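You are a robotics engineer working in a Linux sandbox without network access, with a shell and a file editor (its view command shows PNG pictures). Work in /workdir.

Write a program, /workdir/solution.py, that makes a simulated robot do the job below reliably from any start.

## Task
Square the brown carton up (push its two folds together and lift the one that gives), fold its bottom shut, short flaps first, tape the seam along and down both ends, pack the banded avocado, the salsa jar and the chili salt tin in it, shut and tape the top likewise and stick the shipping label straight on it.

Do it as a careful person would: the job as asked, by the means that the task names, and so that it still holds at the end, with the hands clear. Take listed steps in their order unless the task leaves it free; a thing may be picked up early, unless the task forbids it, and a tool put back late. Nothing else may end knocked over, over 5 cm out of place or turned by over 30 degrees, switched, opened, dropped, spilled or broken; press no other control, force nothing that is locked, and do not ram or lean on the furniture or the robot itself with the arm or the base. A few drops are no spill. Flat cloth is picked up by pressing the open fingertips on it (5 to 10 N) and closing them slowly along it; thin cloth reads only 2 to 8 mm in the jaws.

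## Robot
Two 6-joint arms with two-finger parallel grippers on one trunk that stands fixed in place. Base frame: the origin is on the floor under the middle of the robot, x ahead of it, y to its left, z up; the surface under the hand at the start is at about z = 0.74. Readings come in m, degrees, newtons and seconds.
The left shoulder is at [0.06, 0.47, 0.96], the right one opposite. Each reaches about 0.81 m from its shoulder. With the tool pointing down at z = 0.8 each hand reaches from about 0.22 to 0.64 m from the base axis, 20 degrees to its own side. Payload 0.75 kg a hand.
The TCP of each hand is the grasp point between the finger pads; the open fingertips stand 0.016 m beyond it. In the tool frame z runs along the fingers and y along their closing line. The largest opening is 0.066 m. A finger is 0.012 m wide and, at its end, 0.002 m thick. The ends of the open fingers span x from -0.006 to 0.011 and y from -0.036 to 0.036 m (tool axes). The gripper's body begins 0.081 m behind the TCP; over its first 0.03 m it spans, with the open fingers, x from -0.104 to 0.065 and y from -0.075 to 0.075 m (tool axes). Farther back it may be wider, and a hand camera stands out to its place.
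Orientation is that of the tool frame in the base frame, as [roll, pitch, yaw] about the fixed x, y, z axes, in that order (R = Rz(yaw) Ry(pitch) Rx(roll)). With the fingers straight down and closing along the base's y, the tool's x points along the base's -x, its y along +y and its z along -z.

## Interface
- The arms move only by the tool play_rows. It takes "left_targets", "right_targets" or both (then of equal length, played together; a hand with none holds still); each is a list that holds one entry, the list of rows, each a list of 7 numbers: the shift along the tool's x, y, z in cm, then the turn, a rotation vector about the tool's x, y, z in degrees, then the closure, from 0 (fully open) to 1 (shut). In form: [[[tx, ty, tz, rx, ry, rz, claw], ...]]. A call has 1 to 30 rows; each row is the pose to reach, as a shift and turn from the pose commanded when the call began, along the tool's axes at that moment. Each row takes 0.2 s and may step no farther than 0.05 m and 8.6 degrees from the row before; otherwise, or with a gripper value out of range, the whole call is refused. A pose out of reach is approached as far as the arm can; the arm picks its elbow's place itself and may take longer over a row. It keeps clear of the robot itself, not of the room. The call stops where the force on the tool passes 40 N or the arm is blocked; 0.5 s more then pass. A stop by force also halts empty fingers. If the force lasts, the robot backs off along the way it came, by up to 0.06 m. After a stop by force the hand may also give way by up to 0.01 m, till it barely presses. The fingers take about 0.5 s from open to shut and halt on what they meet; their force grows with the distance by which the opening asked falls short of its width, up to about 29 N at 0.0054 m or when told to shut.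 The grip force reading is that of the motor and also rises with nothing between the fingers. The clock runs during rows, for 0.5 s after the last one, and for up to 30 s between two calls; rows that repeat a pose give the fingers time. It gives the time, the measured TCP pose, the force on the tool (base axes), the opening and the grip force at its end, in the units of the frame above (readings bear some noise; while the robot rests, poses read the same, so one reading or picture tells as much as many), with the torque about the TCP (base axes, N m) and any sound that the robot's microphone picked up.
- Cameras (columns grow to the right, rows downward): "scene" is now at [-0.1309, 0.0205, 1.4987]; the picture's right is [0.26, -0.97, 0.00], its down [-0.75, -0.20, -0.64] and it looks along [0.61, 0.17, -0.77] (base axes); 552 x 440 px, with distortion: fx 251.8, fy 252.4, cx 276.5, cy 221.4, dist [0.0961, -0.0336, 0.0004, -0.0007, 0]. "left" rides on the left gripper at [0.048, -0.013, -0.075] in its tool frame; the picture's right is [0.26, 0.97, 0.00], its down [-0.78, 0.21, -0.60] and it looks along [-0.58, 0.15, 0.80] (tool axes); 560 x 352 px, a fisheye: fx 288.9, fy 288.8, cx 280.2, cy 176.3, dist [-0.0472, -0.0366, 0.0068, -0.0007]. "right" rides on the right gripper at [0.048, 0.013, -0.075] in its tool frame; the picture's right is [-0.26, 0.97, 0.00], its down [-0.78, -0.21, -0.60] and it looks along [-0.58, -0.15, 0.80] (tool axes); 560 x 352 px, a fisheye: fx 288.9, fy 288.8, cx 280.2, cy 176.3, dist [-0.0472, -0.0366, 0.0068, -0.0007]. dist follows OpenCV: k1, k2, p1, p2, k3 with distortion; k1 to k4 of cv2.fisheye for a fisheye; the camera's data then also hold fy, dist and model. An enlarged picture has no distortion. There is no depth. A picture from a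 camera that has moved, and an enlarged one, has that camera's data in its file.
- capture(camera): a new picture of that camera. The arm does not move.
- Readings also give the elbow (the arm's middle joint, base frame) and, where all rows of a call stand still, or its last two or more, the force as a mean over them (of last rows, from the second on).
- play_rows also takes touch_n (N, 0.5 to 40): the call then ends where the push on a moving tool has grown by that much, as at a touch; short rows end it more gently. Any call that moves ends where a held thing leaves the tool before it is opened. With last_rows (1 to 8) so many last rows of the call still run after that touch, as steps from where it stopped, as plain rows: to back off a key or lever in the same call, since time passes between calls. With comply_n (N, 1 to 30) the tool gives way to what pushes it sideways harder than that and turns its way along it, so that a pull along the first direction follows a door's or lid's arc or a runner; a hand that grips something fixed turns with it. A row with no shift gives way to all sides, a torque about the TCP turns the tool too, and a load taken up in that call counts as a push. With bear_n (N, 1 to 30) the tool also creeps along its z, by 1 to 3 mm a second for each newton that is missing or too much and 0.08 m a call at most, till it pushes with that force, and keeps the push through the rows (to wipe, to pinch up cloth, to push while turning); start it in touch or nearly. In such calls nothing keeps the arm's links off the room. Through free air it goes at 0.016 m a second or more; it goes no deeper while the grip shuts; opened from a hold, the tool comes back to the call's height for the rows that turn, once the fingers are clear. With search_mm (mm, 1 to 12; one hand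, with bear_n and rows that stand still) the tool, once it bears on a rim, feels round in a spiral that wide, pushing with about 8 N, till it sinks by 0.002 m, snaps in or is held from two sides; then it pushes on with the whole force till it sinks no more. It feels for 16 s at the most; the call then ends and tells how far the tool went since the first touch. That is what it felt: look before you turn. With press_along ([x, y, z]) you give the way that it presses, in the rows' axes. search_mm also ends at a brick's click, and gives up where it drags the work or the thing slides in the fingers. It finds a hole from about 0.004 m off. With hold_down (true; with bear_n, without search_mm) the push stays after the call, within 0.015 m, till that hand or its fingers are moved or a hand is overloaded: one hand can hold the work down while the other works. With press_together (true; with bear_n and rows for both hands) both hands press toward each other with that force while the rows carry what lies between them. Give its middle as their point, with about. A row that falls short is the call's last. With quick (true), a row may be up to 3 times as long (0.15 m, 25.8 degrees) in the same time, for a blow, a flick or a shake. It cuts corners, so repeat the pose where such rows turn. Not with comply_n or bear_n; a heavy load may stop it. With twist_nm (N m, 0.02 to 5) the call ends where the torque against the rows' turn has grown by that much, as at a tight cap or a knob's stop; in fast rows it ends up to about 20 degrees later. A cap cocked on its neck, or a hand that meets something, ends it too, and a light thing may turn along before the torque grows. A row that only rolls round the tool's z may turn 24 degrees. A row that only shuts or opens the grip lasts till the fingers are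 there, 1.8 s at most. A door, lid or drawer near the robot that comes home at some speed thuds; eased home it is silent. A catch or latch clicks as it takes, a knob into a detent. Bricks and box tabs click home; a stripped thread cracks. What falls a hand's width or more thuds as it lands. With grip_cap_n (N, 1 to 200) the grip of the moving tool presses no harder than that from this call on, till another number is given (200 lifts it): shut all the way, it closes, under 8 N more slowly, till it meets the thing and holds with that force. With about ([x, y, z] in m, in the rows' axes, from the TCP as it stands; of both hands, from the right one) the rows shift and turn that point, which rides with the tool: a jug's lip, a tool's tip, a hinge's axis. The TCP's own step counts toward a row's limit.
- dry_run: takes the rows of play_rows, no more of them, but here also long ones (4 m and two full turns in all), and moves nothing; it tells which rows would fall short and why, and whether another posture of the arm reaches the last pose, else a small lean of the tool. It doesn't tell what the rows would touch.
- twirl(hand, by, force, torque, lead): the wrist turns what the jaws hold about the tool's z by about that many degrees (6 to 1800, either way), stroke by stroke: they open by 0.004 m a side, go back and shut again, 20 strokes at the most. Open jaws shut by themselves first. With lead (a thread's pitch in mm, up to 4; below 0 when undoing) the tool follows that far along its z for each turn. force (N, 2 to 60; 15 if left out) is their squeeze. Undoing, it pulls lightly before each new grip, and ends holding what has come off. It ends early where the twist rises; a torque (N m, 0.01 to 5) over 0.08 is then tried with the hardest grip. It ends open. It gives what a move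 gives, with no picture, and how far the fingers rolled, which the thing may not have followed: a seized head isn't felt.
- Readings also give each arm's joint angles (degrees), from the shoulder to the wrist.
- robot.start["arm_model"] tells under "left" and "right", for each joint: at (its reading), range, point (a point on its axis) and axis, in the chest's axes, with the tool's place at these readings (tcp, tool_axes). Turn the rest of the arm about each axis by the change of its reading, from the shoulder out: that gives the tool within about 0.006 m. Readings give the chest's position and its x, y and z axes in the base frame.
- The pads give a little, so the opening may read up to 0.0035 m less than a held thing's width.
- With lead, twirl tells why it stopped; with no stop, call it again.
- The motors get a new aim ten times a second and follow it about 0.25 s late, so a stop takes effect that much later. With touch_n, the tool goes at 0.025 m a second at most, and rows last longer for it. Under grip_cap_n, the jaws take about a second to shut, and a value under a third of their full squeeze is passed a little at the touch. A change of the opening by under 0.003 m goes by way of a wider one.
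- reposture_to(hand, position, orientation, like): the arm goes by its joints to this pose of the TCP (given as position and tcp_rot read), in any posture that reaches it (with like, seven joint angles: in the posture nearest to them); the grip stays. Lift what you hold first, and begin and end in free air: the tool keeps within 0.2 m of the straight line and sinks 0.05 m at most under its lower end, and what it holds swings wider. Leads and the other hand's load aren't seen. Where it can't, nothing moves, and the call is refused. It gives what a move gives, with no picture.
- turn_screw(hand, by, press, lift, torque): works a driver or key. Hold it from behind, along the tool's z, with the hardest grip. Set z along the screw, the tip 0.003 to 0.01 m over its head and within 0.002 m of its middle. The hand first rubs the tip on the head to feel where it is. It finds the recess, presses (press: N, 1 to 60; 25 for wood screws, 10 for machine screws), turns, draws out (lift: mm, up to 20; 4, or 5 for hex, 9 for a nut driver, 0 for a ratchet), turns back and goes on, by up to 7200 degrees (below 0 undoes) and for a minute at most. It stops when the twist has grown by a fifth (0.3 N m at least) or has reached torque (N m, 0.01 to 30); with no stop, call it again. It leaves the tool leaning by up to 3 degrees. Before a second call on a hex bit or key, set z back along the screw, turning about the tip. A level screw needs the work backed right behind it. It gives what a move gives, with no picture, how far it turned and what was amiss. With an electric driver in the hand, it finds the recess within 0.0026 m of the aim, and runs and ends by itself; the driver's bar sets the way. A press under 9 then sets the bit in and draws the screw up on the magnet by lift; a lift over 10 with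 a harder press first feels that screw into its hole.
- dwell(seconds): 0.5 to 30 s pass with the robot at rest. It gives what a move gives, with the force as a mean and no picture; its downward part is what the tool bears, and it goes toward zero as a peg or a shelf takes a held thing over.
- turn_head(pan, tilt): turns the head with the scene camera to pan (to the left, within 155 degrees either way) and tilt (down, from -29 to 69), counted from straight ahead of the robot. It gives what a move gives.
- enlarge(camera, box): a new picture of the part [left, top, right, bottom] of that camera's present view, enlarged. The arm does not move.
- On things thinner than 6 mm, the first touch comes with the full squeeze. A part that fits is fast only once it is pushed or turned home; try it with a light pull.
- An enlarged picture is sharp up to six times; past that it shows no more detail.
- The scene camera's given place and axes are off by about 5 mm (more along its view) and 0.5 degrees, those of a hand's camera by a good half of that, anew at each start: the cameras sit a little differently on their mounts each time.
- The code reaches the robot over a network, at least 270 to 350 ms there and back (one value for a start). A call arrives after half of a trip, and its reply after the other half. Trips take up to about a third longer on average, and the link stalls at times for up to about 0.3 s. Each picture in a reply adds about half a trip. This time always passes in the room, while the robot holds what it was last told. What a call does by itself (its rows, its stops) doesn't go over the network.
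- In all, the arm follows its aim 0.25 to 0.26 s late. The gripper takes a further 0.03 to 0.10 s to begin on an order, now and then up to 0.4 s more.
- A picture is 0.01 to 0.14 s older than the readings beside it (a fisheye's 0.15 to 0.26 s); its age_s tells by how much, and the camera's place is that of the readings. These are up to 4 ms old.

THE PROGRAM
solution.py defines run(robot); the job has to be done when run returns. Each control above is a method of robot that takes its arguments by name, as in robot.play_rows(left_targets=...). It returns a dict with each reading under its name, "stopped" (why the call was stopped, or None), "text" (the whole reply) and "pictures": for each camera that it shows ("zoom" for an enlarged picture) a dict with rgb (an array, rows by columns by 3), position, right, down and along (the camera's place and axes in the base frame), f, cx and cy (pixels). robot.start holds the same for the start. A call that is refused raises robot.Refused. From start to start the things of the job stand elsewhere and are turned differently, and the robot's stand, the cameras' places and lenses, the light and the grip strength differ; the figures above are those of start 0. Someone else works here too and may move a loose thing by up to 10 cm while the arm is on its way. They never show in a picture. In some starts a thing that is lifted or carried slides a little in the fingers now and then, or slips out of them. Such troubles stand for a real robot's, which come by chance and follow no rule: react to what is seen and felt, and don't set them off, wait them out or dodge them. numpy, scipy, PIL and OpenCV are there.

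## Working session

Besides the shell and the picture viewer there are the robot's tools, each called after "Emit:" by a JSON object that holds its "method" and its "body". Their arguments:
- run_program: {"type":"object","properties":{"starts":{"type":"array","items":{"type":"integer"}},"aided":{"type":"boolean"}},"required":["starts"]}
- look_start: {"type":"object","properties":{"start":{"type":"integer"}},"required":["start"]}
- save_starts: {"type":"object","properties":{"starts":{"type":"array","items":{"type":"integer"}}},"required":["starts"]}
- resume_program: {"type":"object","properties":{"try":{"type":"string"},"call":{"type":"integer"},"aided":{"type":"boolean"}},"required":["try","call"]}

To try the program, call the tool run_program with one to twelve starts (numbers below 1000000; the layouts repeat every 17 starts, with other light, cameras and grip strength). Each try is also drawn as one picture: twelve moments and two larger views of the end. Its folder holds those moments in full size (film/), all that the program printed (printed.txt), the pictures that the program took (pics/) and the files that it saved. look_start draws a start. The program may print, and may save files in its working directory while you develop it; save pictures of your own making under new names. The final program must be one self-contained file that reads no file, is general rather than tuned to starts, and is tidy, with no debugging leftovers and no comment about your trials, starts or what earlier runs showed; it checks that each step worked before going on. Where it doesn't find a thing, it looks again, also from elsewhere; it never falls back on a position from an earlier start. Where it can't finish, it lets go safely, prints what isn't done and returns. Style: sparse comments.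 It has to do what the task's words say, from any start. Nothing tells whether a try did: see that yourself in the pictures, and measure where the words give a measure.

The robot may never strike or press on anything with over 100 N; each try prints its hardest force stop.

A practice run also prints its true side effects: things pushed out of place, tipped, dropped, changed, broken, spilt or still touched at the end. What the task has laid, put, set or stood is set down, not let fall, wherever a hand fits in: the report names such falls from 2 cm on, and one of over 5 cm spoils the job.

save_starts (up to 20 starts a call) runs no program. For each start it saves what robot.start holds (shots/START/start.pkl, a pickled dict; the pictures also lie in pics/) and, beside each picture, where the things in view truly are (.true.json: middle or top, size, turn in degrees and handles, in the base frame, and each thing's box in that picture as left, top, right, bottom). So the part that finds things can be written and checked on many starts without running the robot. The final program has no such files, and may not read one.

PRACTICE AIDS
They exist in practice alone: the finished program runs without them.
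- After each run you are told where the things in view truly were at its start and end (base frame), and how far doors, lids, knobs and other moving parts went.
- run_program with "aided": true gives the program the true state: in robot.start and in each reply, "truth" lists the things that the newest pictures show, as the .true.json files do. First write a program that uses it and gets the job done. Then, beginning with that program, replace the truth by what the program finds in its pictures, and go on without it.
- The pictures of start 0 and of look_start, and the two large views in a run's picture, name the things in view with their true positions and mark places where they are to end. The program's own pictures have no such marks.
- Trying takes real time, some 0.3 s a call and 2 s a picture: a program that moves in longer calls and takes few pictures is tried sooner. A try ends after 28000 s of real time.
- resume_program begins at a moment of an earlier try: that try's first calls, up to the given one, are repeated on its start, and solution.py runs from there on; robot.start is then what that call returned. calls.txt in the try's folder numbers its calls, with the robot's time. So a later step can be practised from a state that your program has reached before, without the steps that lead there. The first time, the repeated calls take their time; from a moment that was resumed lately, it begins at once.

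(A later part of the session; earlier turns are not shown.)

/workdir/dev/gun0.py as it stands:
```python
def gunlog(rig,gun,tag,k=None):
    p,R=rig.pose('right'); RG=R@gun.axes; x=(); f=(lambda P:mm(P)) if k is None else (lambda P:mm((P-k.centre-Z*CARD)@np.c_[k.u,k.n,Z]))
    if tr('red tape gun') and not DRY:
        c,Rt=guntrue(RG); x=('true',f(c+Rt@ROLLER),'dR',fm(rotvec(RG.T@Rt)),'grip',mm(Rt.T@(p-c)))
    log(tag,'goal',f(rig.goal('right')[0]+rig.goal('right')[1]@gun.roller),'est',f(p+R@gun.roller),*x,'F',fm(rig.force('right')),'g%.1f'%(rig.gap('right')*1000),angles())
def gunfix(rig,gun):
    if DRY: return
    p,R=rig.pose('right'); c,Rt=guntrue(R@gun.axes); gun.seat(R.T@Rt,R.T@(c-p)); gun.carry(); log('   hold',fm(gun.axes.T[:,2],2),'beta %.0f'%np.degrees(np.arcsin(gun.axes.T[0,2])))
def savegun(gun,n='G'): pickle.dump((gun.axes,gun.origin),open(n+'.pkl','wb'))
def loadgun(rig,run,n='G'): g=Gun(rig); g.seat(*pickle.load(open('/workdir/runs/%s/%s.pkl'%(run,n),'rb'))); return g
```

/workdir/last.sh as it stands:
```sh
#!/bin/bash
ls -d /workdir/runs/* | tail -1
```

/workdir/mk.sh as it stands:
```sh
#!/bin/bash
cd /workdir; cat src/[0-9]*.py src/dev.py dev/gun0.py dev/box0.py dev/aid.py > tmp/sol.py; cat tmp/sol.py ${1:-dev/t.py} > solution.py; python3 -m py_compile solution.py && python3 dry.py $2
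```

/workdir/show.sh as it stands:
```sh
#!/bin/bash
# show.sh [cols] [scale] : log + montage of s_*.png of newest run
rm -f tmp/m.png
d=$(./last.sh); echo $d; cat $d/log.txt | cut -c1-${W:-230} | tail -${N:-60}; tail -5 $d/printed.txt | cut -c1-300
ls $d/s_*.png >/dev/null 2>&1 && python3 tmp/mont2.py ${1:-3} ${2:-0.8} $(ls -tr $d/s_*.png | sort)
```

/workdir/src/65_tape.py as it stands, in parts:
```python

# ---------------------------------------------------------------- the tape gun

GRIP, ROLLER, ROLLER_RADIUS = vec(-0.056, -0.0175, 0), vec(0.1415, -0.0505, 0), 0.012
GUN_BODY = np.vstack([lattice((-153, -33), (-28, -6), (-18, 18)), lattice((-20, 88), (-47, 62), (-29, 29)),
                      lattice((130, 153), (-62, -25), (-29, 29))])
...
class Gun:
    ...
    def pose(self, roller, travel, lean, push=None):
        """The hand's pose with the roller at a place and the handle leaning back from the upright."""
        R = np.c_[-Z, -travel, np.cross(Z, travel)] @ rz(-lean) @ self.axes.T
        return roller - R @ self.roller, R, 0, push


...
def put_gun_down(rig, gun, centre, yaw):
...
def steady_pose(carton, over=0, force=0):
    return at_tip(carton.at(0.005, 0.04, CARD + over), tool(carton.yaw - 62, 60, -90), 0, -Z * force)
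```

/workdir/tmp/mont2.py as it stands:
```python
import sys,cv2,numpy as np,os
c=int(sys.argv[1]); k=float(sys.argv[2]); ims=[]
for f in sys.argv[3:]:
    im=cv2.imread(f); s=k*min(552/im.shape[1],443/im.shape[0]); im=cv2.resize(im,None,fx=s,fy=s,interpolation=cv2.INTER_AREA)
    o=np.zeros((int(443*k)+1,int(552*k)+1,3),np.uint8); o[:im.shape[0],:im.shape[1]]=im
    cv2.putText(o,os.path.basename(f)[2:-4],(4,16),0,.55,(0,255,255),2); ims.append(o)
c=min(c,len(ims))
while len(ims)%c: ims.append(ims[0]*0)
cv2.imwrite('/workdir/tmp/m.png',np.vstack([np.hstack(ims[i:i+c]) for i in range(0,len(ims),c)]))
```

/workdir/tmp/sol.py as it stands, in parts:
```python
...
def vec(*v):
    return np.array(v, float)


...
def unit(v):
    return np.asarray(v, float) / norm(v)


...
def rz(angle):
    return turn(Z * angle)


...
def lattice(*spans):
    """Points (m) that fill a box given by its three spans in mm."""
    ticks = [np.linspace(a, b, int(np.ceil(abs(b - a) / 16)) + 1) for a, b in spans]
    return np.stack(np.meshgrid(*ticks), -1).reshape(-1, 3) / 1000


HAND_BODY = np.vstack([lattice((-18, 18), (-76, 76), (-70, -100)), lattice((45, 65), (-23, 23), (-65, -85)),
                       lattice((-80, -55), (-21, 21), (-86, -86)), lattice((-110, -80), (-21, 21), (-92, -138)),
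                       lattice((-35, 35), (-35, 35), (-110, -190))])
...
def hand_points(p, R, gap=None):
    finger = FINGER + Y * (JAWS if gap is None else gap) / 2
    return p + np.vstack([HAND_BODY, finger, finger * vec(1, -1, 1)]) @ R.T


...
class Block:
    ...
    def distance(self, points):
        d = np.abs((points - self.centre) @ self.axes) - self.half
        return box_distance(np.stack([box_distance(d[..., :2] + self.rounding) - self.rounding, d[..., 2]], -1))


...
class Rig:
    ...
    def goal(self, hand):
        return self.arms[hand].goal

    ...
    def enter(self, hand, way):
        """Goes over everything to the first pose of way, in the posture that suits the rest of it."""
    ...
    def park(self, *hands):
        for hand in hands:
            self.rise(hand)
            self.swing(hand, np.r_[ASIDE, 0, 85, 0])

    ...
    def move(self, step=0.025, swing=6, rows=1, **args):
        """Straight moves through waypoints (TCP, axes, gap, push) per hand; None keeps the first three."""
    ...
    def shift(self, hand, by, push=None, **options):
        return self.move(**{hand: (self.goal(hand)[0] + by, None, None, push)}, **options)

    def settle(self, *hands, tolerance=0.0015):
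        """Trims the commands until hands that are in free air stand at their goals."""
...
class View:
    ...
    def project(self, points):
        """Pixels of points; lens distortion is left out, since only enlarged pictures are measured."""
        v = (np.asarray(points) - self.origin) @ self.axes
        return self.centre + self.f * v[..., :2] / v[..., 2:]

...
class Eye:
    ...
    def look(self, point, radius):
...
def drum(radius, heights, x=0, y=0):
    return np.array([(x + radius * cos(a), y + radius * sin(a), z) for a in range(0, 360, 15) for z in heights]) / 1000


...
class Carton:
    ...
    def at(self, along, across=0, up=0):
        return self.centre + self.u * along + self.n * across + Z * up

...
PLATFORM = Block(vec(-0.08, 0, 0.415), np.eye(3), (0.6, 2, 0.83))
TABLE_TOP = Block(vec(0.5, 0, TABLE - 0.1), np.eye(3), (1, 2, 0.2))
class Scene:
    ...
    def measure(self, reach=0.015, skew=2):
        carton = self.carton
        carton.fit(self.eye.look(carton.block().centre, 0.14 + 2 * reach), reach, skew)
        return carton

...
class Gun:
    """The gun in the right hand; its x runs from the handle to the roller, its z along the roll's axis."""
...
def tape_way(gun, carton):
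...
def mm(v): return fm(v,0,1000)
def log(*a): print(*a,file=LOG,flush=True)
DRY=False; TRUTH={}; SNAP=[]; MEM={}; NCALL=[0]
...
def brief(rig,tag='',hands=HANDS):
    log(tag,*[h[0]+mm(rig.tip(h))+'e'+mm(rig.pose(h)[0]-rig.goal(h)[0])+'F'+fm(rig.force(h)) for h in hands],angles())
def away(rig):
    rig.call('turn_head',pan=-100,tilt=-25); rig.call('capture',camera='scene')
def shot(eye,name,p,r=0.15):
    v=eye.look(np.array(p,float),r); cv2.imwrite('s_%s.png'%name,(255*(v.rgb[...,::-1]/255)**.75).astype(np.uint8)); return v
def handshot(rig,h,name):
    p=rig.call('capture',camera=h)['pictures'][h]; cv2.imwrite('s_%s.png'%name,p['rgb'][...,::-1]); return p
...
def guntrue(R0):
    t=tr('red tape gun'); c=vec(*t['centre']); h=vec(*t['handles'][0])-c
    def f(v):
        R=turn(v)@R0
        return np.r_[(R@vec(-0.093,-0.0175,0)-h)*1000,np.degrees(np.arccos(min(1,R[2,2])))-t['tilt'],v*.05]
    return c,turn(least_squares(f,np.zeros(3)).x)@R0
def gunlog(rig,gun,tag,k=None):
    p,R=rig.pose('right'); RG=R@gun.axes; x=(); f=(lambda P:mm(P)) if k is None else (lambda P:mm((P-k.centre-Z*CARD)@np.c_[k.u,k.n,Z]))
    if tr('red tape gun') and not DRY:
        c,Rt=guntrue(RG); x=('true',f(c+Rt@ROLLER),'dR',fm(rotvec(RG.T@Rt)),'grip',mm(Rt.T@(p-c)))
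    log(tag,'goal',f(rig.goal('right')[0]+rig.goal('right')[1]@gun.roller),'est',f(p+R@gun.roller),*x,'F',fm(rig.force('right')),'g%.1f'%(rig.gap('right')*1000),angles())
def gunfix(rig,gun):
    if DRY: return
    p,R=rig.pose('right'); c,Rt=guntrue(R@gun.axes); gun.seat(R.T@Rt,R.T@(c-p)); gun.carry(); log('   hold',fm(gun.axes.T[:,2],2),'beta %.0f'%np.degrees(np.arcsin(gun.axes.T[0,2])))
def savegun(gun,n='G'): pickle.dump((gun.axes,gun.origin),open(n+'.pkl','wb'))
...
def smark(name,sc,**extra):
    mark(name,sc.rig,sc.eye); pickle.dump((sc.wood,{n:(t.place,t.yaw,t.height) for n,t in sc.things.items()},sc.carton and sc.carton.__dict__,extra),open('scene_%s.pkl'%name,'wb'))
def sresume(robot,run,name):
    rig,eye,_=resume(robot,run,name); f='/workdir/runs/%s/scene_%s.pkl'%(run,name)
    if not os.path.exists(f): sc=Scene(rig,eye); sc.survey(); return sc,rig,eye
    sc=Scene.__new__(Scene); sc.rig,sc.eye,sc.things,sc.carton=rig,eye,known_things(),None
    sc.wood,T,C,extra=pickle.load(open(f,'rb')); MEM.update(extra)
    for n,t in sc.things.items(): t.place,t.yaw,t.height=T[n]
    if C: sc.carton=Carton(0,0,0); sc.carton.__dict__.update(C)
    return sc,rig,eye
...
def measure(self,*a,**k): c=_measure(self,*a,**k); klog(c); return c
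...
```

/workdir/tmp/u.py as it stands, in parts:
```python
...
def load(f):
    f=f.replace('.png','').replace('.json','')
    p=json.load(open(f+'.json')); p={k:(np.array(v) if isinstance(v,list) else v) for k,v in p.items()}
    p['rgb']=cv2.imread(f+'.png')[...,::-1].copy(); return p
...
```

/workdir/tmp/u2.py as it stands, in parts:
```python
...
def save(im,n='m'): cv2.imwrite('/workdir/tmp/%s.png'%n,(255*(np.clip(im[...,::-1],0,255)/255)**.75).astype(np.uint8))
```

```bash
cd /workdir; for r in 055 056 057 059; do echo $r; cut -c1-175 runs/${r}_start0/log.txt | head -14; done; sed -n '/^def run/,$p' runs/057_start0/solution.py; sed -n '/^def run/,$p' runs/059_start0/solution.py
```

```text
055
   carton (402,-152,912) yaw -38.6 skew -0.3 C(358,-208,861) y-38 t90 lb=90 w=90 fb=90 kb=90 rb=90
up goal (598,-515,829) est (597,-518,828) true (594,-515,821) dR (1,3,1) grip (-52,-18,-3) F (8,2,-12) g21.8 C(358,-208,861) y-38 t90 lb=90 w=90 fb=90 kb=90 rb=90
0 goal (141,0,40) est (141,1,41) true (139,3,37) dR (1,2,0) grip (-60,-16,-5) F (5,2,-8) g21.8 C(358,-208,861) y-38 t90 lb=90 w=90 fb=90 kb=90 rb=90
   hold (0.79,-0.01,-0.62) beta 52
MARK over call 212 t 399.9
10 goal (141,0,-55) est (141,-2,-54) true (139,-1,-55) dR (1,0,-0) grip (-62,-16,-6) F (19,2,-1) g21.8 C(358,-208,861) y-38 t90 lb=90 w=90 fb=90 kb=90 rb=90
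11 goal (116,-0,-55) est (102,3,-51) true (115,2,-59) dR (0,-0,5) grip (-62,-14,-6) F (21,-1,-2) g22.4 C(358,-208,861) y-38 t90 lb=90 w=90 fb=90 kb=90 rb=90
   #217 heard: rip
12 goal (96,0,15) est (95,1,17) true (98,2,13) dR (1,0,1) grip (-62,-15,-5) F (16,3,2) g21.8 C(358,-208,861) y-38 t90 lb=90 w=90 fb=90 kb=90 rb=90
   #220 heard: rip, rip, rip, rip
13 goal (-10,-0,12) est (-5,-4,11) true (-9,-3,10) dR (1,-0,-1) grip (-62,-15,-5) F (9,6,6) g21.8 C(358,-208,861) y-38 t90 lb=90 w=90 fb=90 kb=90 rb=90
   #224 heard: rip, rip, rip
14 goal (-96,-0,12) est (-101,-5,3) true (-95,-6,10) dR (-0,-0,4) grip (-58,-13,-6) F (0,-11,-5) g22.2 C(358,-207,861) y-38 t90 kb=90 w=90 lb=90 fb=90 rb=90 kt=2
   #228 heard: rip
056
   carton (402,-152,912) yaw -38.0 skew -0.4 C(358,-208,861) y-38 t90 lb=90 w=90 fb=90 kb=90 rb=90
(array([  7.0731,  31.0574,  38.1584,  36.0783,  90.2673, -33.5803]), np.float64(26.1583918419797))
11 goal (116,-0,-55) est (101,4,-51) true (114,4,-59) dR (1,-0,5) grip (-62,-14,-6) F (20,-1,-2) g22.4 C(358,-208,861) y-38 t90 lb=90 w=90 fb=90 kb=90 rb=90
   #217 heard: rip, rip
12 goal (116,-0,-4) est (99,5,1) true (116,5,-6) dR (-1,0,6) grip (-59,-13,-6) F (-10,-4,-10) g22.7 C(358,-208,861) y-38 t90 lb=90 w=90 fb=90 kb=90 rb=90
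   #219 heard: rip
12 goal (114,-0,14) est (103,2,21) true (107,2,18) dR (1,-0,1) grip (-62,-16,-5) F (-16,-2,-12) g21.8 C(358,-208,861) y-38 t90 lb=90 w=90 fb=90 kb=90 rb=90
12 goal (96,-0,15) est (96,1,17) true (97,-1,14) dR (0,-0,1) grip (-63,-15,-6) F (18,2,1) g21.8 C(358,-208,861) y-38 t90 lb=90 w=90 fb=90 kb=90 rb=90
   #223 heard: rip, rip, rip
13 goal (-10,-0,12) est (-11,-3,12) true (-12,-2,10) dR (2,0,-0) grip (-62,-15,-5) F (9,5,6) g21.8 C(358,-208,861) y-38 t90 lb=90 w=90 fb=90 kb=90 rb=90
   #226 heard: rip, rip, rip
14 goal (-74,0,12) est (-79,-4,8) true (-76,-8,10) dR (-1,-1,2) grip (-59,-13,-5) F (-1,-10,-4) g21.8 C(358,-207,861) y-38 t90 kb=90 w=90 lb=90 fb=90 rb=90 kt=2
steady l(420,-133,920)e(5,3,4)F(4,-3,24) C(358,-207,861) y-38 t90 kb=90 lb=90 fb=90 w=90 rb=90
MARK steady call 229 t 433.6
057
   carton (402,-152,912) yaw -38.0 skew -0.4 C(358,-208,861) y-38 t90 lb=90 w=90 fb=90 kb=90 rb=90
(array([  7.0731,  31.0574,  38.1584,  36.0783,  90.2673, -33.5803]), np.float64(26.1583918419797))
   #216 heard: rip
   #217 heard: rip, rip, rip, rip
13 goal (-10,-0,12) est (-12,-4,11) true (-15,-3,10) dR (-1,0,-0) grip (-62,-15,-5) F (10,5,6) g21.8 C(358,-208,861) y-38 t90 lb=90 w=90 fb=90 kb=90 rb=90
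   #220 heard: rip, rip, rip
14 goal (-74,0,12) est (-81,-5,7) true (-76,-8,10) dR (-1,-1,2) grip (-59,-13,-4) F (-1,-9,-3) g22.0 C(358,-207,861) y-38 t90 w=90 kb=90 lb=90 kt=2 rb=90 fb=90
steady l(429,-121,916)e(-2,2,1)F(4,-2,27) C(357,-208,861) y-38 t90 kb=90 w=90 lb=90 fb=90 rb=90
MARK steady call 223 t 431.1
   #224 heard: rip
15 goal (-102,-0,12) est (-118,-4,0) true (-122,-7,-0) dR (-1,-1,-0) grip (-58,-14,-5) F (1,-12,-7) g21.8 C(356,-209,861) y-38 t90 kb=90 w=90 lb=90 fb=90 rb=90
15 goal (-119,-0,12) est (-127,0,11) true (-131,-4,11) dR (-2,-1,-0) grip (-58,-14,-5) F (2,-12,-8) g21.8 C(356,-209,861) y-38 t90 kb=90 w=90 lb=90 fb=90 rb=90
15 goal (-126,-0,-0) est (-134,0,0) true (-137,-3,0) dR (-2,-1,0) grip (-58,-13,-5) F (-0,-0,0) g21.8 C(356,-209,861) y-38 t90 kb=90 w=90 lb=90 fb=90 rb=90
15 goal (-124,-0,-24) est (-126,-2,-26) true (-129,-4,-26) dR (-2,-0,0) grip (-58,-14,-5) F (-1,1,-0) g21.8 C(356,-209,861) y-38 t90 kb=90 w=90 lb=90 fb=90 rb=90
059
   carton (402,-152,912) yaw -38.2 skew -0.4 C(357,-208,861) y-38 t90 kb=90 w=90 lb=90 fb=90
(array([ 98.7028,  34.8214,  74.4034, -72.2223,  90.9747,  32.5775]), np.float64(30.24390868606916))
   #225 heard: rip
(-55,0,7) goal (-92,-0,12) est (-94,-4,5) true (-94,-7,9) dR (-2,-1,2) grip (-57,-13,-5) F (1,-8,-2) g22.0 C(356,-209,861) y-38 t90 kb=90 w=90 lb=90 fb=90 ft=2
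(-60,0,4) goal (-104,0,12) est (-107,-4,3) true (-111,-6,2) dR (-1,-0,-0) grip (-57,-14,-5) F (2,-13,-6) g21.8 C(356,-209,861) y-38 t90 kb=90 w=90 lb=90 fb=90 ft=2
(-68,0,1) goal (-114,-0,8) est (-113,-1,7) true (-117,-3,9) dR (-2,-0,1) grip (-56,-15,-5) F (1,-11,-4) g21.8 C(356,-209,861) y-38 t90 kb=90 w=90 lb=90 fb=90 ft=2
(-70,0,1) goal (-115,-0,-6) est (-115,-2,-8) true (-119,-6,-9) dR (-1,-1,-0) grip (-57,-14,-6) F (1,-1,-1) g21.8 C(356,-209,861) y-38 t90 kb=90 w=90 lb=90 fb=90 ft=2
   #233 heard: rip
(-70,-8,1) goal (-115,-0,-3) est (-106,-3,-5) true (-116,-3,-14) dR (-2,0,-3) grip (-57,-14,-6) F (-5,11,-10) g22.2 C(356,-209,861) y-38 t90 kb=90 w=90 lb=90 fb=90 ft=2
   #235 heard: rip
(-70,-8,1) goal (-115,-0,-18) est (-105,-1,-15) true (-115,-3,-25) dR (-2,-0,-3) grip (-57,-14,-6) F (-5,4,1) g22.0 C(356,-209,861) y-38 t90 kb=90 w=90 lb=90 fb=90 ft=2
(-70,-8,1) goal (-115,-0,-32) est (-105,-0,-30) true (-115,-1,-39) dR (-2,0,-3) grip (-56,-15,-5) F (-4,4,-0) g22.0 C(356,-209,861) y-38 t90 kb=90 w=90 lb=90 fb=90 ft=2
   #239 heard: rip
(-70,-8,1) goal (-115,-0,-46) est (-105,-1,-45) true (-115,-3,-54) dR (-2,-0,-3) grip (-57,-15,-6) F (-4,5,0) g22.0 C(356,-209,861) y-38 t90 kb=90 w=90 lb=90 fb=90 ft=2
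def run(robot):
    rig,eye,_=resume(robot,'055_start0','over'); k=stood(eye); gun=loadgun(rig,'055_start0'); savegun(gun)
    def look(n,pic=True,P=None):
        p,R=rig.pose('right')
        shot(eye,n,p+R@gun.roller if P is None else P,.11) if pic else None
        eye.look(k.centre+Z*.05,.3); gunlog(rig,gun,n,k)
    W=tape_way(gun,k); log(posture('right',sum(W,[]),rig.arms['right'].q))
    for i,w in enumerate(W):
        if i==4:
            rig.move(left=[(rig.goal('left')[0]+Z*.03,),(rig.goal('left')[0]+Z*.04+k.n*.2,)])
        for part in ([w] if i not in(5,6) else [[x] for x in w]):
            rig.move(right=part,step=.02 if i in(0,8) else .008,swing=4)
            if i>2: look('1%d'%i,False)
        if i==4:
            p,R,*_=steady_pose(k,.025); rig.move(left=[(p-R[:,2]*vec(1,1,0)*.12+Z*.02,R,0),(p,R)]); rig.move(left=steady_pose(k,0,20),step=.006); brief(rig,'steady',['left']); mark('steady',rig,eye)
    rig.shift('left',Z*.05); rig.park('left')
    put_gun_down(rig,gun,vec(.467,-.441,GUN_HEIGHT),-10); 
    rig.park('right'); shot(eye,'near',k.at(-.04,0,-.02),.13); stood(eye); mark('taped',rig,eye)
    away(rig)
def run(robot):
    rig,eye,_=resume(robot,'057_start0','steady'); k=stood(eye); gun=loadgun(rig,'055_start0'); savegun(gun)
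    def look(n,pic=False):
        p,R=rig.pose('right')
        eye.look(k.centre+Z*.05,.3); gunlog(rig,gun,n,k)
    log(posture('right',[tape_pose(gun,k,-.115,z,-70) for z in(0,-.06)],rig.arms['right'].q))
    r=ROLLER_RADIUS; wall=END+r; F=8
    for w in [(.012-END,r,-55,0,7),(-END,r,-60,0,4),(-wall+.002,.008,-68,0,1),(-wall,-.006,-70,0,1),(-wall,-.003,-70,-8,1),(-wall,-.018,-70,-8,1),(-wall,-.032,-70,-8,1),(-wall,-.046,-70,-8,1),(-wall,-.06,-70,-8,1),(-wall,-.06,-60,-8,1),(-wall,-.06,-52,-8,1),(-wall,-.062,-45,-8,1),(-wall,-.064,-38,-8,1)]:
        rig.move(right=tape_pose(gun,k,*w),step=.005,swing=3); look(fm(w[2:]))
    rig.move(right=[tape_pose(gun,k,-wall-.04,-.064,-34),tape_pose(gun,k,-wall-.04,.04,-34)])
    rig.shift('left',Z*.05); rig.park('left')
    put_gun_down(rig,gun,vec(.467,-.441,GUN_HEIGHT),-10)
    rig.park('right'); shot(eye,'near',k.at(-.04,0,-.02),.13); stood(eye); mark('taped',rig,eye)
    away(rig)
```

View /workdir/tmp/m.png

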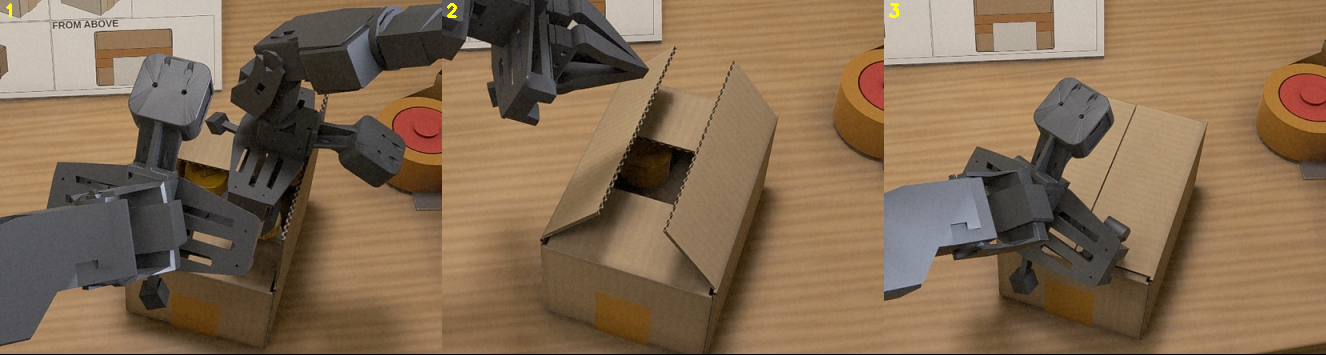

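```bash
cd /workdir; cat > dev/t.py <<'E'
def run(robot):
    sc,rig,eye=sresume(robot,'066_start0','gun'); k=sc.carton; gun=Gun(rig); W=tape_way(gun,k)
    for i,S in enumerate(W):
        for w in S:
            P=np.vstack([hand_points(*w[:2],.022),w[0]+rig.arms['right'].held@w[1].T]); d=PLATFORM.distance(P); e=TABLE_TOP.distance(P)
            log(i,'plat %.0f'%(d.min()*1000),mm(P[d.argmin()]),d.argmin(),'table %.0f'%(e.min()*1000),e.argmin(),len(HAND_BODY))
E
./mk.sh dev/t.py v; python3 -c "
from PIL import Image
im=Image.open('runs/066_start0/film/'+sorted(__import__('os').listdir('runs/066_start0/film'))[-1]); print(im.size)"; ls runs/066_start0/film; ls shots | head -30
```

```text
0 plat 277 (493,-264,878) 960 table 129 1001 444
 0 plat 273 (493,-264,783) 960 table 34 1001 444
 1 plat 251 (471,-251,783) 960 table 34 1001 444
 2 plat 251 (471,-251,834) 960 table 85 1001 444
 2 plat 251 (470,-250,852) 960 table 103 1001 444
 2 plat 236 (455,-241,853) 960 table 105 1001 444
 3 plat 234 (453,-240,850) 960 table 102 1001 444
 3 plat 147 (366,-187,847) 960 table 107 956 444
 4 plat 93 (308,-152,861) 950 table 102 957 444
 5 plat 77 (292,-143,856) 950 table 102 956 444
 5 plat 67 (282,-137,854) 950 table 103 956 444
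 5 plat 55 (245,-114,879) 665 table 99 956 444
 5 plat 39 (242,-113,862) 665 table 82 956 444
 6 plat 43 (245,-114,864) 665 table 84 956 444
 6 plat 1 (221,-100,828) 655 table 35 956 444
 7 plat 34 (252,-118,843) 660 table 30 956 444
 8 plat 10 (230,-105,831) 665 table 30 956 444
 8 plat 52 (252,-118,871) 960 table 131 956 444
 calls 564
(640, 400)
00_899s.png
01_899s.png
02_947s.png
03_947s.png
04_1000s.png
05_1000s.png
06_1053s.png
07_1053s.png
08_1087s.png
09_1087s.png
10_1087s.png
11_1087s.png
0
1
10
11
12
13
14
15
16
2
3
4
5
6
7
8
9
```

```bash
cd /workdir; ls runs/066_start0; python3 - <<'E'
from PIL import Image
a=Image.open('runs/066_start0/film/11_1087s.png'); b=Image.open('start0/pics/000_scene.png')
c=Image.new('RGB',(640+552,440)); c.paste(a,(0,0)); c.paste(b,(640,0)); c.save('tmp/m.png')
E
```

```text
calls.txt
film
film.png
hist.pkl
log.txt
mark_gun.pkl
mark_held.pkl
mark_long.pkl
pics
printed.txt
s_1.png
s_2.png
s_3.png
scene_gun.pkl
scene_held.pkl
scene_long.pkl
solution.py
```

View /workdir/tmp/m.png

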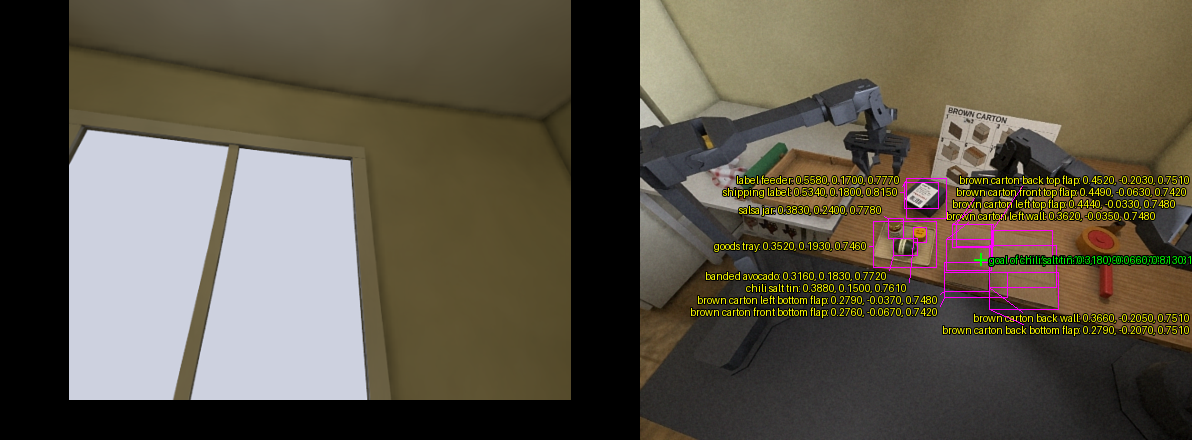

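```bash
cd /workdir; python3 - <<'E'
s=open('src/65_tape.py').read()
s=s.replace('''lattice((-20, 88), (-47, 62), (-29, 29)),''','''drum(55, (-29, 0, 29), 33.5, 7.5),''')
open('src/65_tape.py','w').write(s)
E
cat > dev/t.py <<'E'
def run(robot):
    sc,rig,eye=sresume(robot,'066_start0','gun'); k=sc.carton; gun=Gun(rig); W=tape_way(gun,k)
    def pic(n):
        p,R=rig.pose('right'); v=shot(eye,n,p+R@(gun.origin+gun.axes@X*.03),.13); gunlog(rig,gun,n,k)
        if not DRY: pickle.dump((v.data,eye.correction,sc.wood,p,R,guntrue(R@gun.axes)),open('g_%s.pkl'%n,'wb'))
    rig.enter('right',W[0][:1]+sum(W,[])); rig.settle('right'); pic('a'); handshot(rig,'right','h')
    for n,(pt,az,lean) in dict(b=((.42,-.36,.89),k.yaw+180,15),c=((.42,-.36,.89),k.yaw+180,-30),d=((.42,-.36,.89),k.yaw+220,0),e=((.42,-.36,.89),k.yaw+140,0)).items():
        rig.move(right=gun.pose(vec(*pt),rz(az)[:,0],lean)); rig.settle('right'); pic(n)
    rig.move(right=W[0][0]); rig.settle('right'); pic('f'); gunfix(rig,gun); savegun(gun); smark('over',sc)
    W=tape_way(gun,k)
    for i,w in enumerate(W):
        if i==4: rig.move(left=[(rig.goal('left')[0]+Z*.03,),(rig.goal('left')[0]+Z*.04+k.n*.2,)])
        rig.move(right=w,step=.02 if i in(0,8) else .008,swing=4); eye.look(k.centre+Z*.05,.3); gunlog(rig,gun,'%d'%i,k)
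        if i==4:
            p,R,*_=steady_pose(k,.025); rig.move(left=[(p-R[:,2]*vec(1,1,0)*.12+Z*.02,R,0),(p,R)]); rig.move(left=steady_pose(k,0,20),step=.006); brief(rig,'steady',['left'])
    rig.shift('left',Z*.05); rig.park('left'); g=sc.things['tape gun']
    put_gun_down(rig,gun,g.place,g.yaw); rig.park('right'); sc.measure(); shot(eye,'near',k.at(-.02,0,-.02),.13); smark('taped',sc); away(rig)
E
./mk.sh dev/t.py
```

```text
calls 619
```

Emit:
{"method": "resume_program", "body": {"try": "066_start0", "call": 564, "aided": true}}

```text
start 0: the program ran to its end; ended at 1215 s after 61 calls; force stops 0; side effects: none; picture: runs/067_start0/film.png
truly, at the start (base frame, m): brown carton middle [0.363, -0.065, 0.742], turned -89.0 degrees; banded avocado middle [0.316, 0.183, 0.772], turned -86.0 degrees; brown carton inside top [0.318, -0.066, 0.813], turned -89.0 degrees; salsa jar middle [0.383, 0.24, 0.778], turned -86.0 degrees; chili salt tin middle [0.388, 0.15, 0.761], turned -86.0 degrees; shipping label middle [0.534, 0.18, 0.815], turned -113.0 degrees; brown carton left wall middle [0.362, -0.035, 0.748], turned to 2.0 degrees (shut 90.0, open 0.0); brown carton left bottom flap middle [0.279, -0.037, 0.748], turned to 0.0 degrees (shut 90.0, open 0.0); brown carton front bottom flap middle [0.276, -0.067, 0.742], turned to 0.0 degrees (shut 90.0, open 0.0); brown carton left top flap middle [0.444, -0.033, 0.748], turned to 0.0 degrees (shut 90.0, open 0.0); brown carton front top flap middle [0.449, -0.063, 0.742], turned to 0.0 degrees (shut 90.0, open 0.0); brown carton back wall middle [0.366, -0.205, 0.751], turned to 178.0 degrees (shut 90.0, open 0.0); brown carton back bottom flap middle [0.279, -0.207,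 0.751], turned to 0.0 degrees (shut 90.0, open 0.0); brown carton back top flap middle [0.452, -0.203, 0.751], turned to 0.0 degrees (shut 90.0, open 0.0); goods tray middle [0.352, 0.193, 0.746], turned -86.0 degrees; label feeder middle [0.558, 0.17, 0.777], turned -113.0 degrees
truly, at the end (base frame, m): brown carton middle [0.426, -0.112, 0.792], turned -27.0 degrees; shipping label middle [0.534, 0.18, 0.815], turned -113.0 degrees; brown carton back top flap middle [0.378, -0.209, 0.843], turned to 89.8 degrees (shut 90.0, open 0.0); brown carton back wall middle [0.362, -0.241, 0.792], turned to 90.4 degrees (shut 90.0, open 0.0); red tape gun middle [0.472, -0.435, 0.769], turned -10.0 degrees; brown carton right top flap middle [0.453, -0.207, 0.839], turned to 89.7 degrees (shut 90.0, open 0.0); brown carton left top flap middle [0.335, -0.146, 0.839], turned to 89.7 degrees (shut 90.0, open 0.0); brown carton front top flap middle [0.41, -0.144, 0.843], turned to 89.8 degrees (shut 90.0, open 0.0); brown carton right wall middle [0.485, -0.223, 0.792], turned to 89.6 degrees (shut 90.0, open 0.0); goods tray middle [0.351, 0.193, 0.746], turned -86.0 degrees; brown carton left wall middle [0.303, -0.13, 0.792], turned to 89.6 degrees (shut 90.0, open 0.0)
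truly, parts that move: brown carton left wall turns from 90 (shut) to 0 (open) degrees: 2 at the start, 2 to 89.6 on the way, 89.6 at the end; brown carton left bottom flap turns from 90 (shut) to 0 (open) degrees: 0 at the start, 0 to 89.7 on the way, 89.7 at the end; brown carton front bottom flap turns from 90 (shut) to 0 (open) degrees: 0 at the start, 0 to 90.1 on the way, 90 at the end; brown carton left top flap turns from 90 (shut) to 0 (open) degrees: 0 at the start, 0 to 113.8 on the way, 89.7 at the end; brown carton front top flap turns from 90 (shut) to 0 (open) degrees: 0 at the start, -4.8 to 90.3 on the way, 89.8 at the end; brown carton back wall turns from 90 (shut) to 0 (open) degrees: 178 at the start, 90.4 to 178 on the way, 90.4 at the end; brown carton back bottom flap turns from 90 (shut) to 0 (open) degrees: 0 at the start, 0 to 0 on the way, 0 at the end; brown carton back top flap turns from 90 (shut) to 0 (open) degrees: 0 at the start, -0.8 to 90.3 on the way, 89.8 at the end
```

```bash
cd /workdir; W=150 ./show.sh 4 0.8
```

```text
/workdir/runs/067_start0
a goal (140,-0,40) est (140,-1,41) true (141,1,42) dR (3,2,1) grip (-54,-16,-6) F (4,0,-10) g21.8 C(429,-111,792) y-31 t90 lt=90 w=90 ft=90 kt=90 lb=9
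b goal (114,-149,44) est (113,-149,45) true (112,-162,45) dR (-8,-0,0) grip (-56,-14,-7) F (6,-1,-3) g21.8 C(429,-111,792) y-31 t90 lt=90 w=90 ft=90 k
c goal (114,-149,43) est (114,-149,42) true (109,-150,43) dR (-1,2,0) grip (-53,-13,-6) F (1,-2,1) g21.8 C(429,-111,792) y-31 t90 lt=90 w=90 ft=90 kt=
d goal (114,-149,43) est (114,-150,44) true (113,-151,45) dR (-2,1,0) grip (-54,-15,-4) F (-10,1,-8) g21.8 C(429,-111,792) y-31 t90 lt=90 w=90 ft=90 k
e goal (114,-149,43) est (114,-150,43) true (110,-155,44) dR (-4,1,1) grip (-54,-15,-8) F (10,1,0) g21.8 C(429,-111,792) y-31 t90 lt=90 w=90 ft=90 kt=
f goal (140,-0,40) est (141,-1,39) true (140,2,41) dR (3,2,0) grip (-54,-16,-5) F (-14,-1,-9) g21.8 C(429,-111,792) y-31 t90 lt=90 w=90 ft=90 kt=90 rt
   hold (0.79,-0.03,-0.62) beta 52
MARK over call 587 t 1125.1
0 goal (141,0,-55) est (140,-2,-53) true (139,-6,-56) dR (-2,-1,-0) grip (-57,-15,-6) F (2,-1,0) g21.8 C(429,-111,792) y-31 t90 lt=90 w=90 ft=90 kt=90
   #590 heard: rip
1 goal (116,0,-55) est (100,0,-58) true (109,-7,-65) dR (-6,-1,3) grip (-56,-14,-6) F (21,-2,-5) g22.2 C(429,-111,792) y-31 t90 lt=90 w=90 ft=90 kt=90
   #592 heard: snap, rip
2 goal (95,-0,15) est (95,-0,11) true (98,-2,7) dR (-1,-0,1) grip (-57,-16,-6) F (17,2,-3) g21.8 C(429,-111,792) y-31 t90 lt=90 w=90 ft=90 kt=90 rt=90
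   #594 heard: rip, snap
3 goal (-10,0,12) est (-15,-6,4) true (-18,-70,14) dR (-1,-19,-1) grip (-59,-15,-6) F (9,4,0) g22.0 C(429,-111,792) y-31 t90 lt=90 w=90 ft=90 kt=90 rt
4 goal (-74,0,12) est (-83,-8,-2) true (-92,-91,16) dR (-3,-25,1) grip (-56,-14,-5) F (-1,-9,-5) g21.8 C(429,-111,792) y-31 t90 ft=90 lt=90 w=90 kt=90
steady l(424,-138,847)e(-0,4,1)F(-1,4,26) C(429,-111,792) y-31 t90 ft=90 rt=90 lt=90 kt=90 fb=90 w=90 rb=90
5 goal (-119,-0,-9) est (-120,1,-11) true (-137,-82,0) dR (-3,-24,1) grip (-54,-14,-7) F (-1,1,0) g21.8 C(429,-111,792) y-31 t90 ft=90 rt=90 lt=90 kt=
6 goal (-116,-0,-56) est (-101,8,-32) true (-124,-97,1) dR (-4,-32,5) grip (-52,-14,-6) F (-4,10,7) g22.4 C(429,-111,792) y-31 t90 ft=90 rt=90 lt=90 k
7 goal (-116,-0,-60) est (-99,18,-31) true (-111,-103,9) dR (-6,-38,3) grip (-52,-13,-4) F (-3,17,8) g22.2 C(426,-112,792) y-27 t90 ft=90 rt=90 lt=90 
8 goal (-151,-0,40) est (-151,3,40) true (-158,-87,59) dR (-4,-26,0) grip (-56,-15,-7) F (1,2,-10) g21.8 C(427,-112,792) y-27 t90 ft=90 rt=90 lt=90 kt
  carton (400,-177,843) y-26.0 s-0.6 (86,26,86,35) 0.32 err(6,-1) y+1.1 |  kt=90 w=90 rt=90 lt=90 ft=90
MARK taped call 623 t 1209.9
```

View /workdir/tmp/m.png

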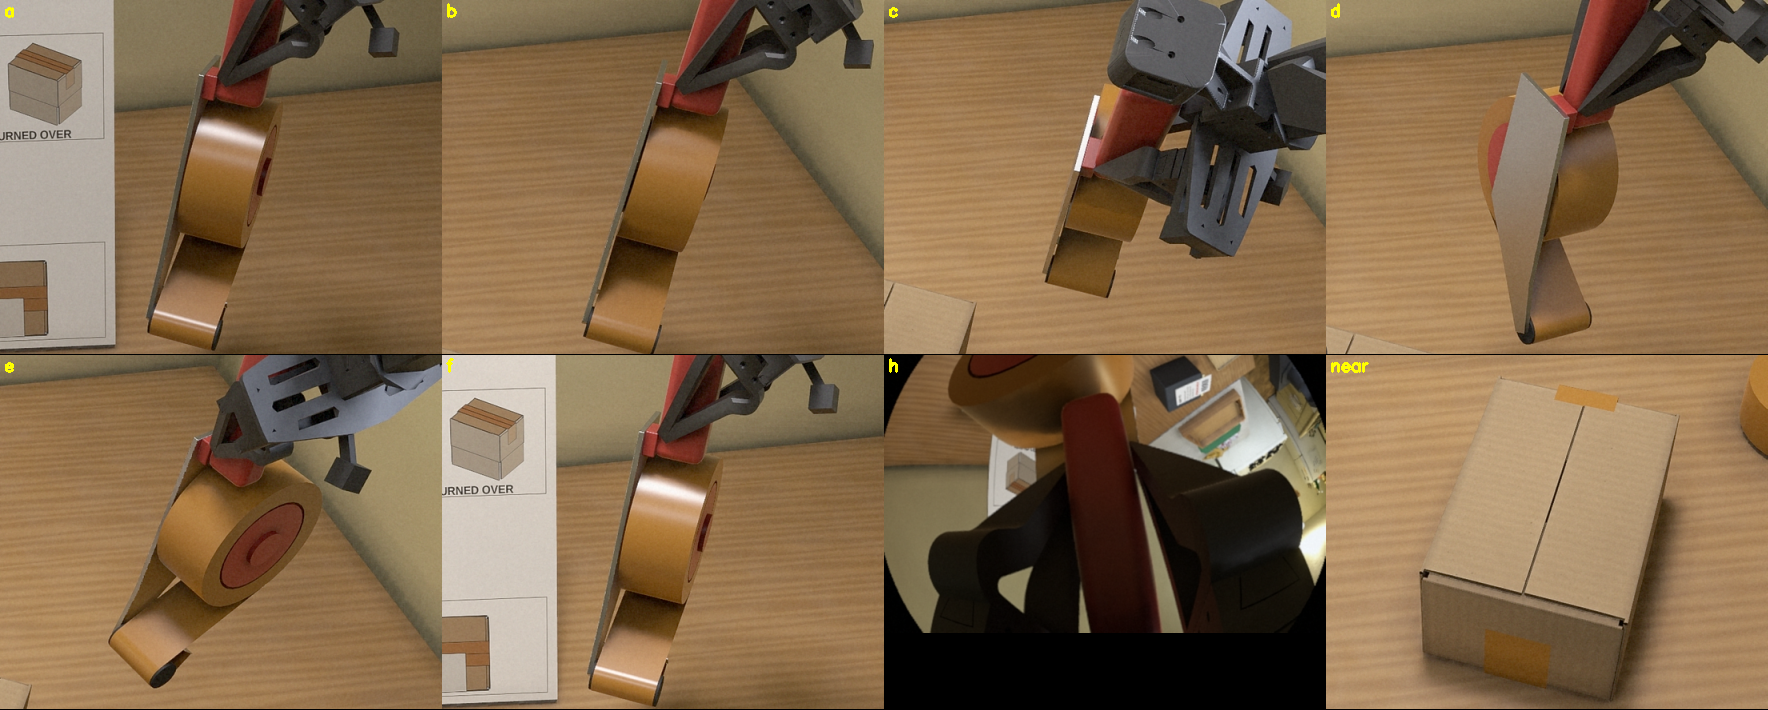

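```bash
cd /workdir
cat tmp/off.py | head -20; cat > tmp/g1.py <<'E'
import os; os.environ['OFFLINE']='1'
exec(open('tmp/sol.py').read())
out=[]
for n in 'ade':
    d,corr,wood,p,R,(c,G)=pickle.load(open('runs/067_start0/g_%s.pkl'%n,'rb')); v=View(d,np.zeros(6) if 0 else corr)
    im=np.ascontiguousarray((255*(v.rgb/255)**.75).astype(np.uint8)[...,::-1]); S=1.5; im=cv2.resize(im,None,fx=S,fy=S,interpolation=cv2.INTER_CUBIC)
    c=c+vec(.007,-.001,0)
    def pl(P,col,closed=True): cv2.polylines(im,[np.int32((v.project(c+P@G.T)+.5)*S*16-8)],closed,col,1,cv2.LINE_AA,4)
    pl(drum(55,(25,),33.5,7.5),(0,255,0)); pl(drum(37,(25,),33.5,7.5),(0,255,0)); pl(drum(55,(-23,),33.5,7.5),(255,255,0)); pl(drum(12,(27,),141.5,-50.5),(0,255,0)); pl(drum(12,(-25,),141.5,-50.5),(255,255,0))
    for z in(-18,18): pl(np.array([(-153,-28.5,z),(-33,-28.5,z),(-33,-6.5,z),(-153,-6.5,z)])/1000,(255,0,255))
    out.append(im); print(n,G.T@unit(v.origin-c),v.size)
cv2.imwrite('tmp/m.png',np.hstack(out))
E
python3 tmp/g1.py
```

```text
import os; os.environ['OFFLINE']='1'
exec(open('/workdir/tmp/sol.py').read())
def dense_finger():
    L=((-1.5,9.1,.7,16.3),(-6.5,11.4,7.5,2),(-11.6,13.6,14,-12),(-19,20,18,-30),(-26,26,22,-48),(-26,26,24,-68)); P=[]
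    for a,b in zip(L,L[1:]):
        for t in np.linspace(0,1,5):
            x0,x1,y,z=np.array(a)*(1-t)+np.array(b)*t
            P+=[(x,yy,z) for x in np.linspace(x0,x1,4) for yy in(0,y)]
    return np.array(P)/1000
DF=dense_finger()
def fingers(p,R,gap=0):
    f=DF+Y*gap/2; return p+np.vstack([f,f*vec(1,-1,1)])@R.T
def body(p,R): return p+HAND_BODY@R.T
def blocks(k,ang):
    B={}
    for n in('near','far','left','right'):
        h,i=k.hinge(n); w=np.cross(Z,i); L=WIDTH if n in('near','far') else LENGTH+.006; a=ang.get(n,0)
        B[n+' wall']=Block(h-i*.0015-Z*.05,np.c_[i,w,Z],(.003,L,.1))
        r=i*sin(a)+Z*cos(a); B[n]=Block(h+r*.035-np.cross(w,r)*.0015,np.c_[np.cross(w,r),w,r],(.003,L,.07))
    return B
a [-0.3138 -0.9331  0.1758] [552. 443.]
d [-0.5492 -0.6311 -0.5478] [552. 443.]
e [-0.5805 -0.6907  0.4311] [552. 443.]
```

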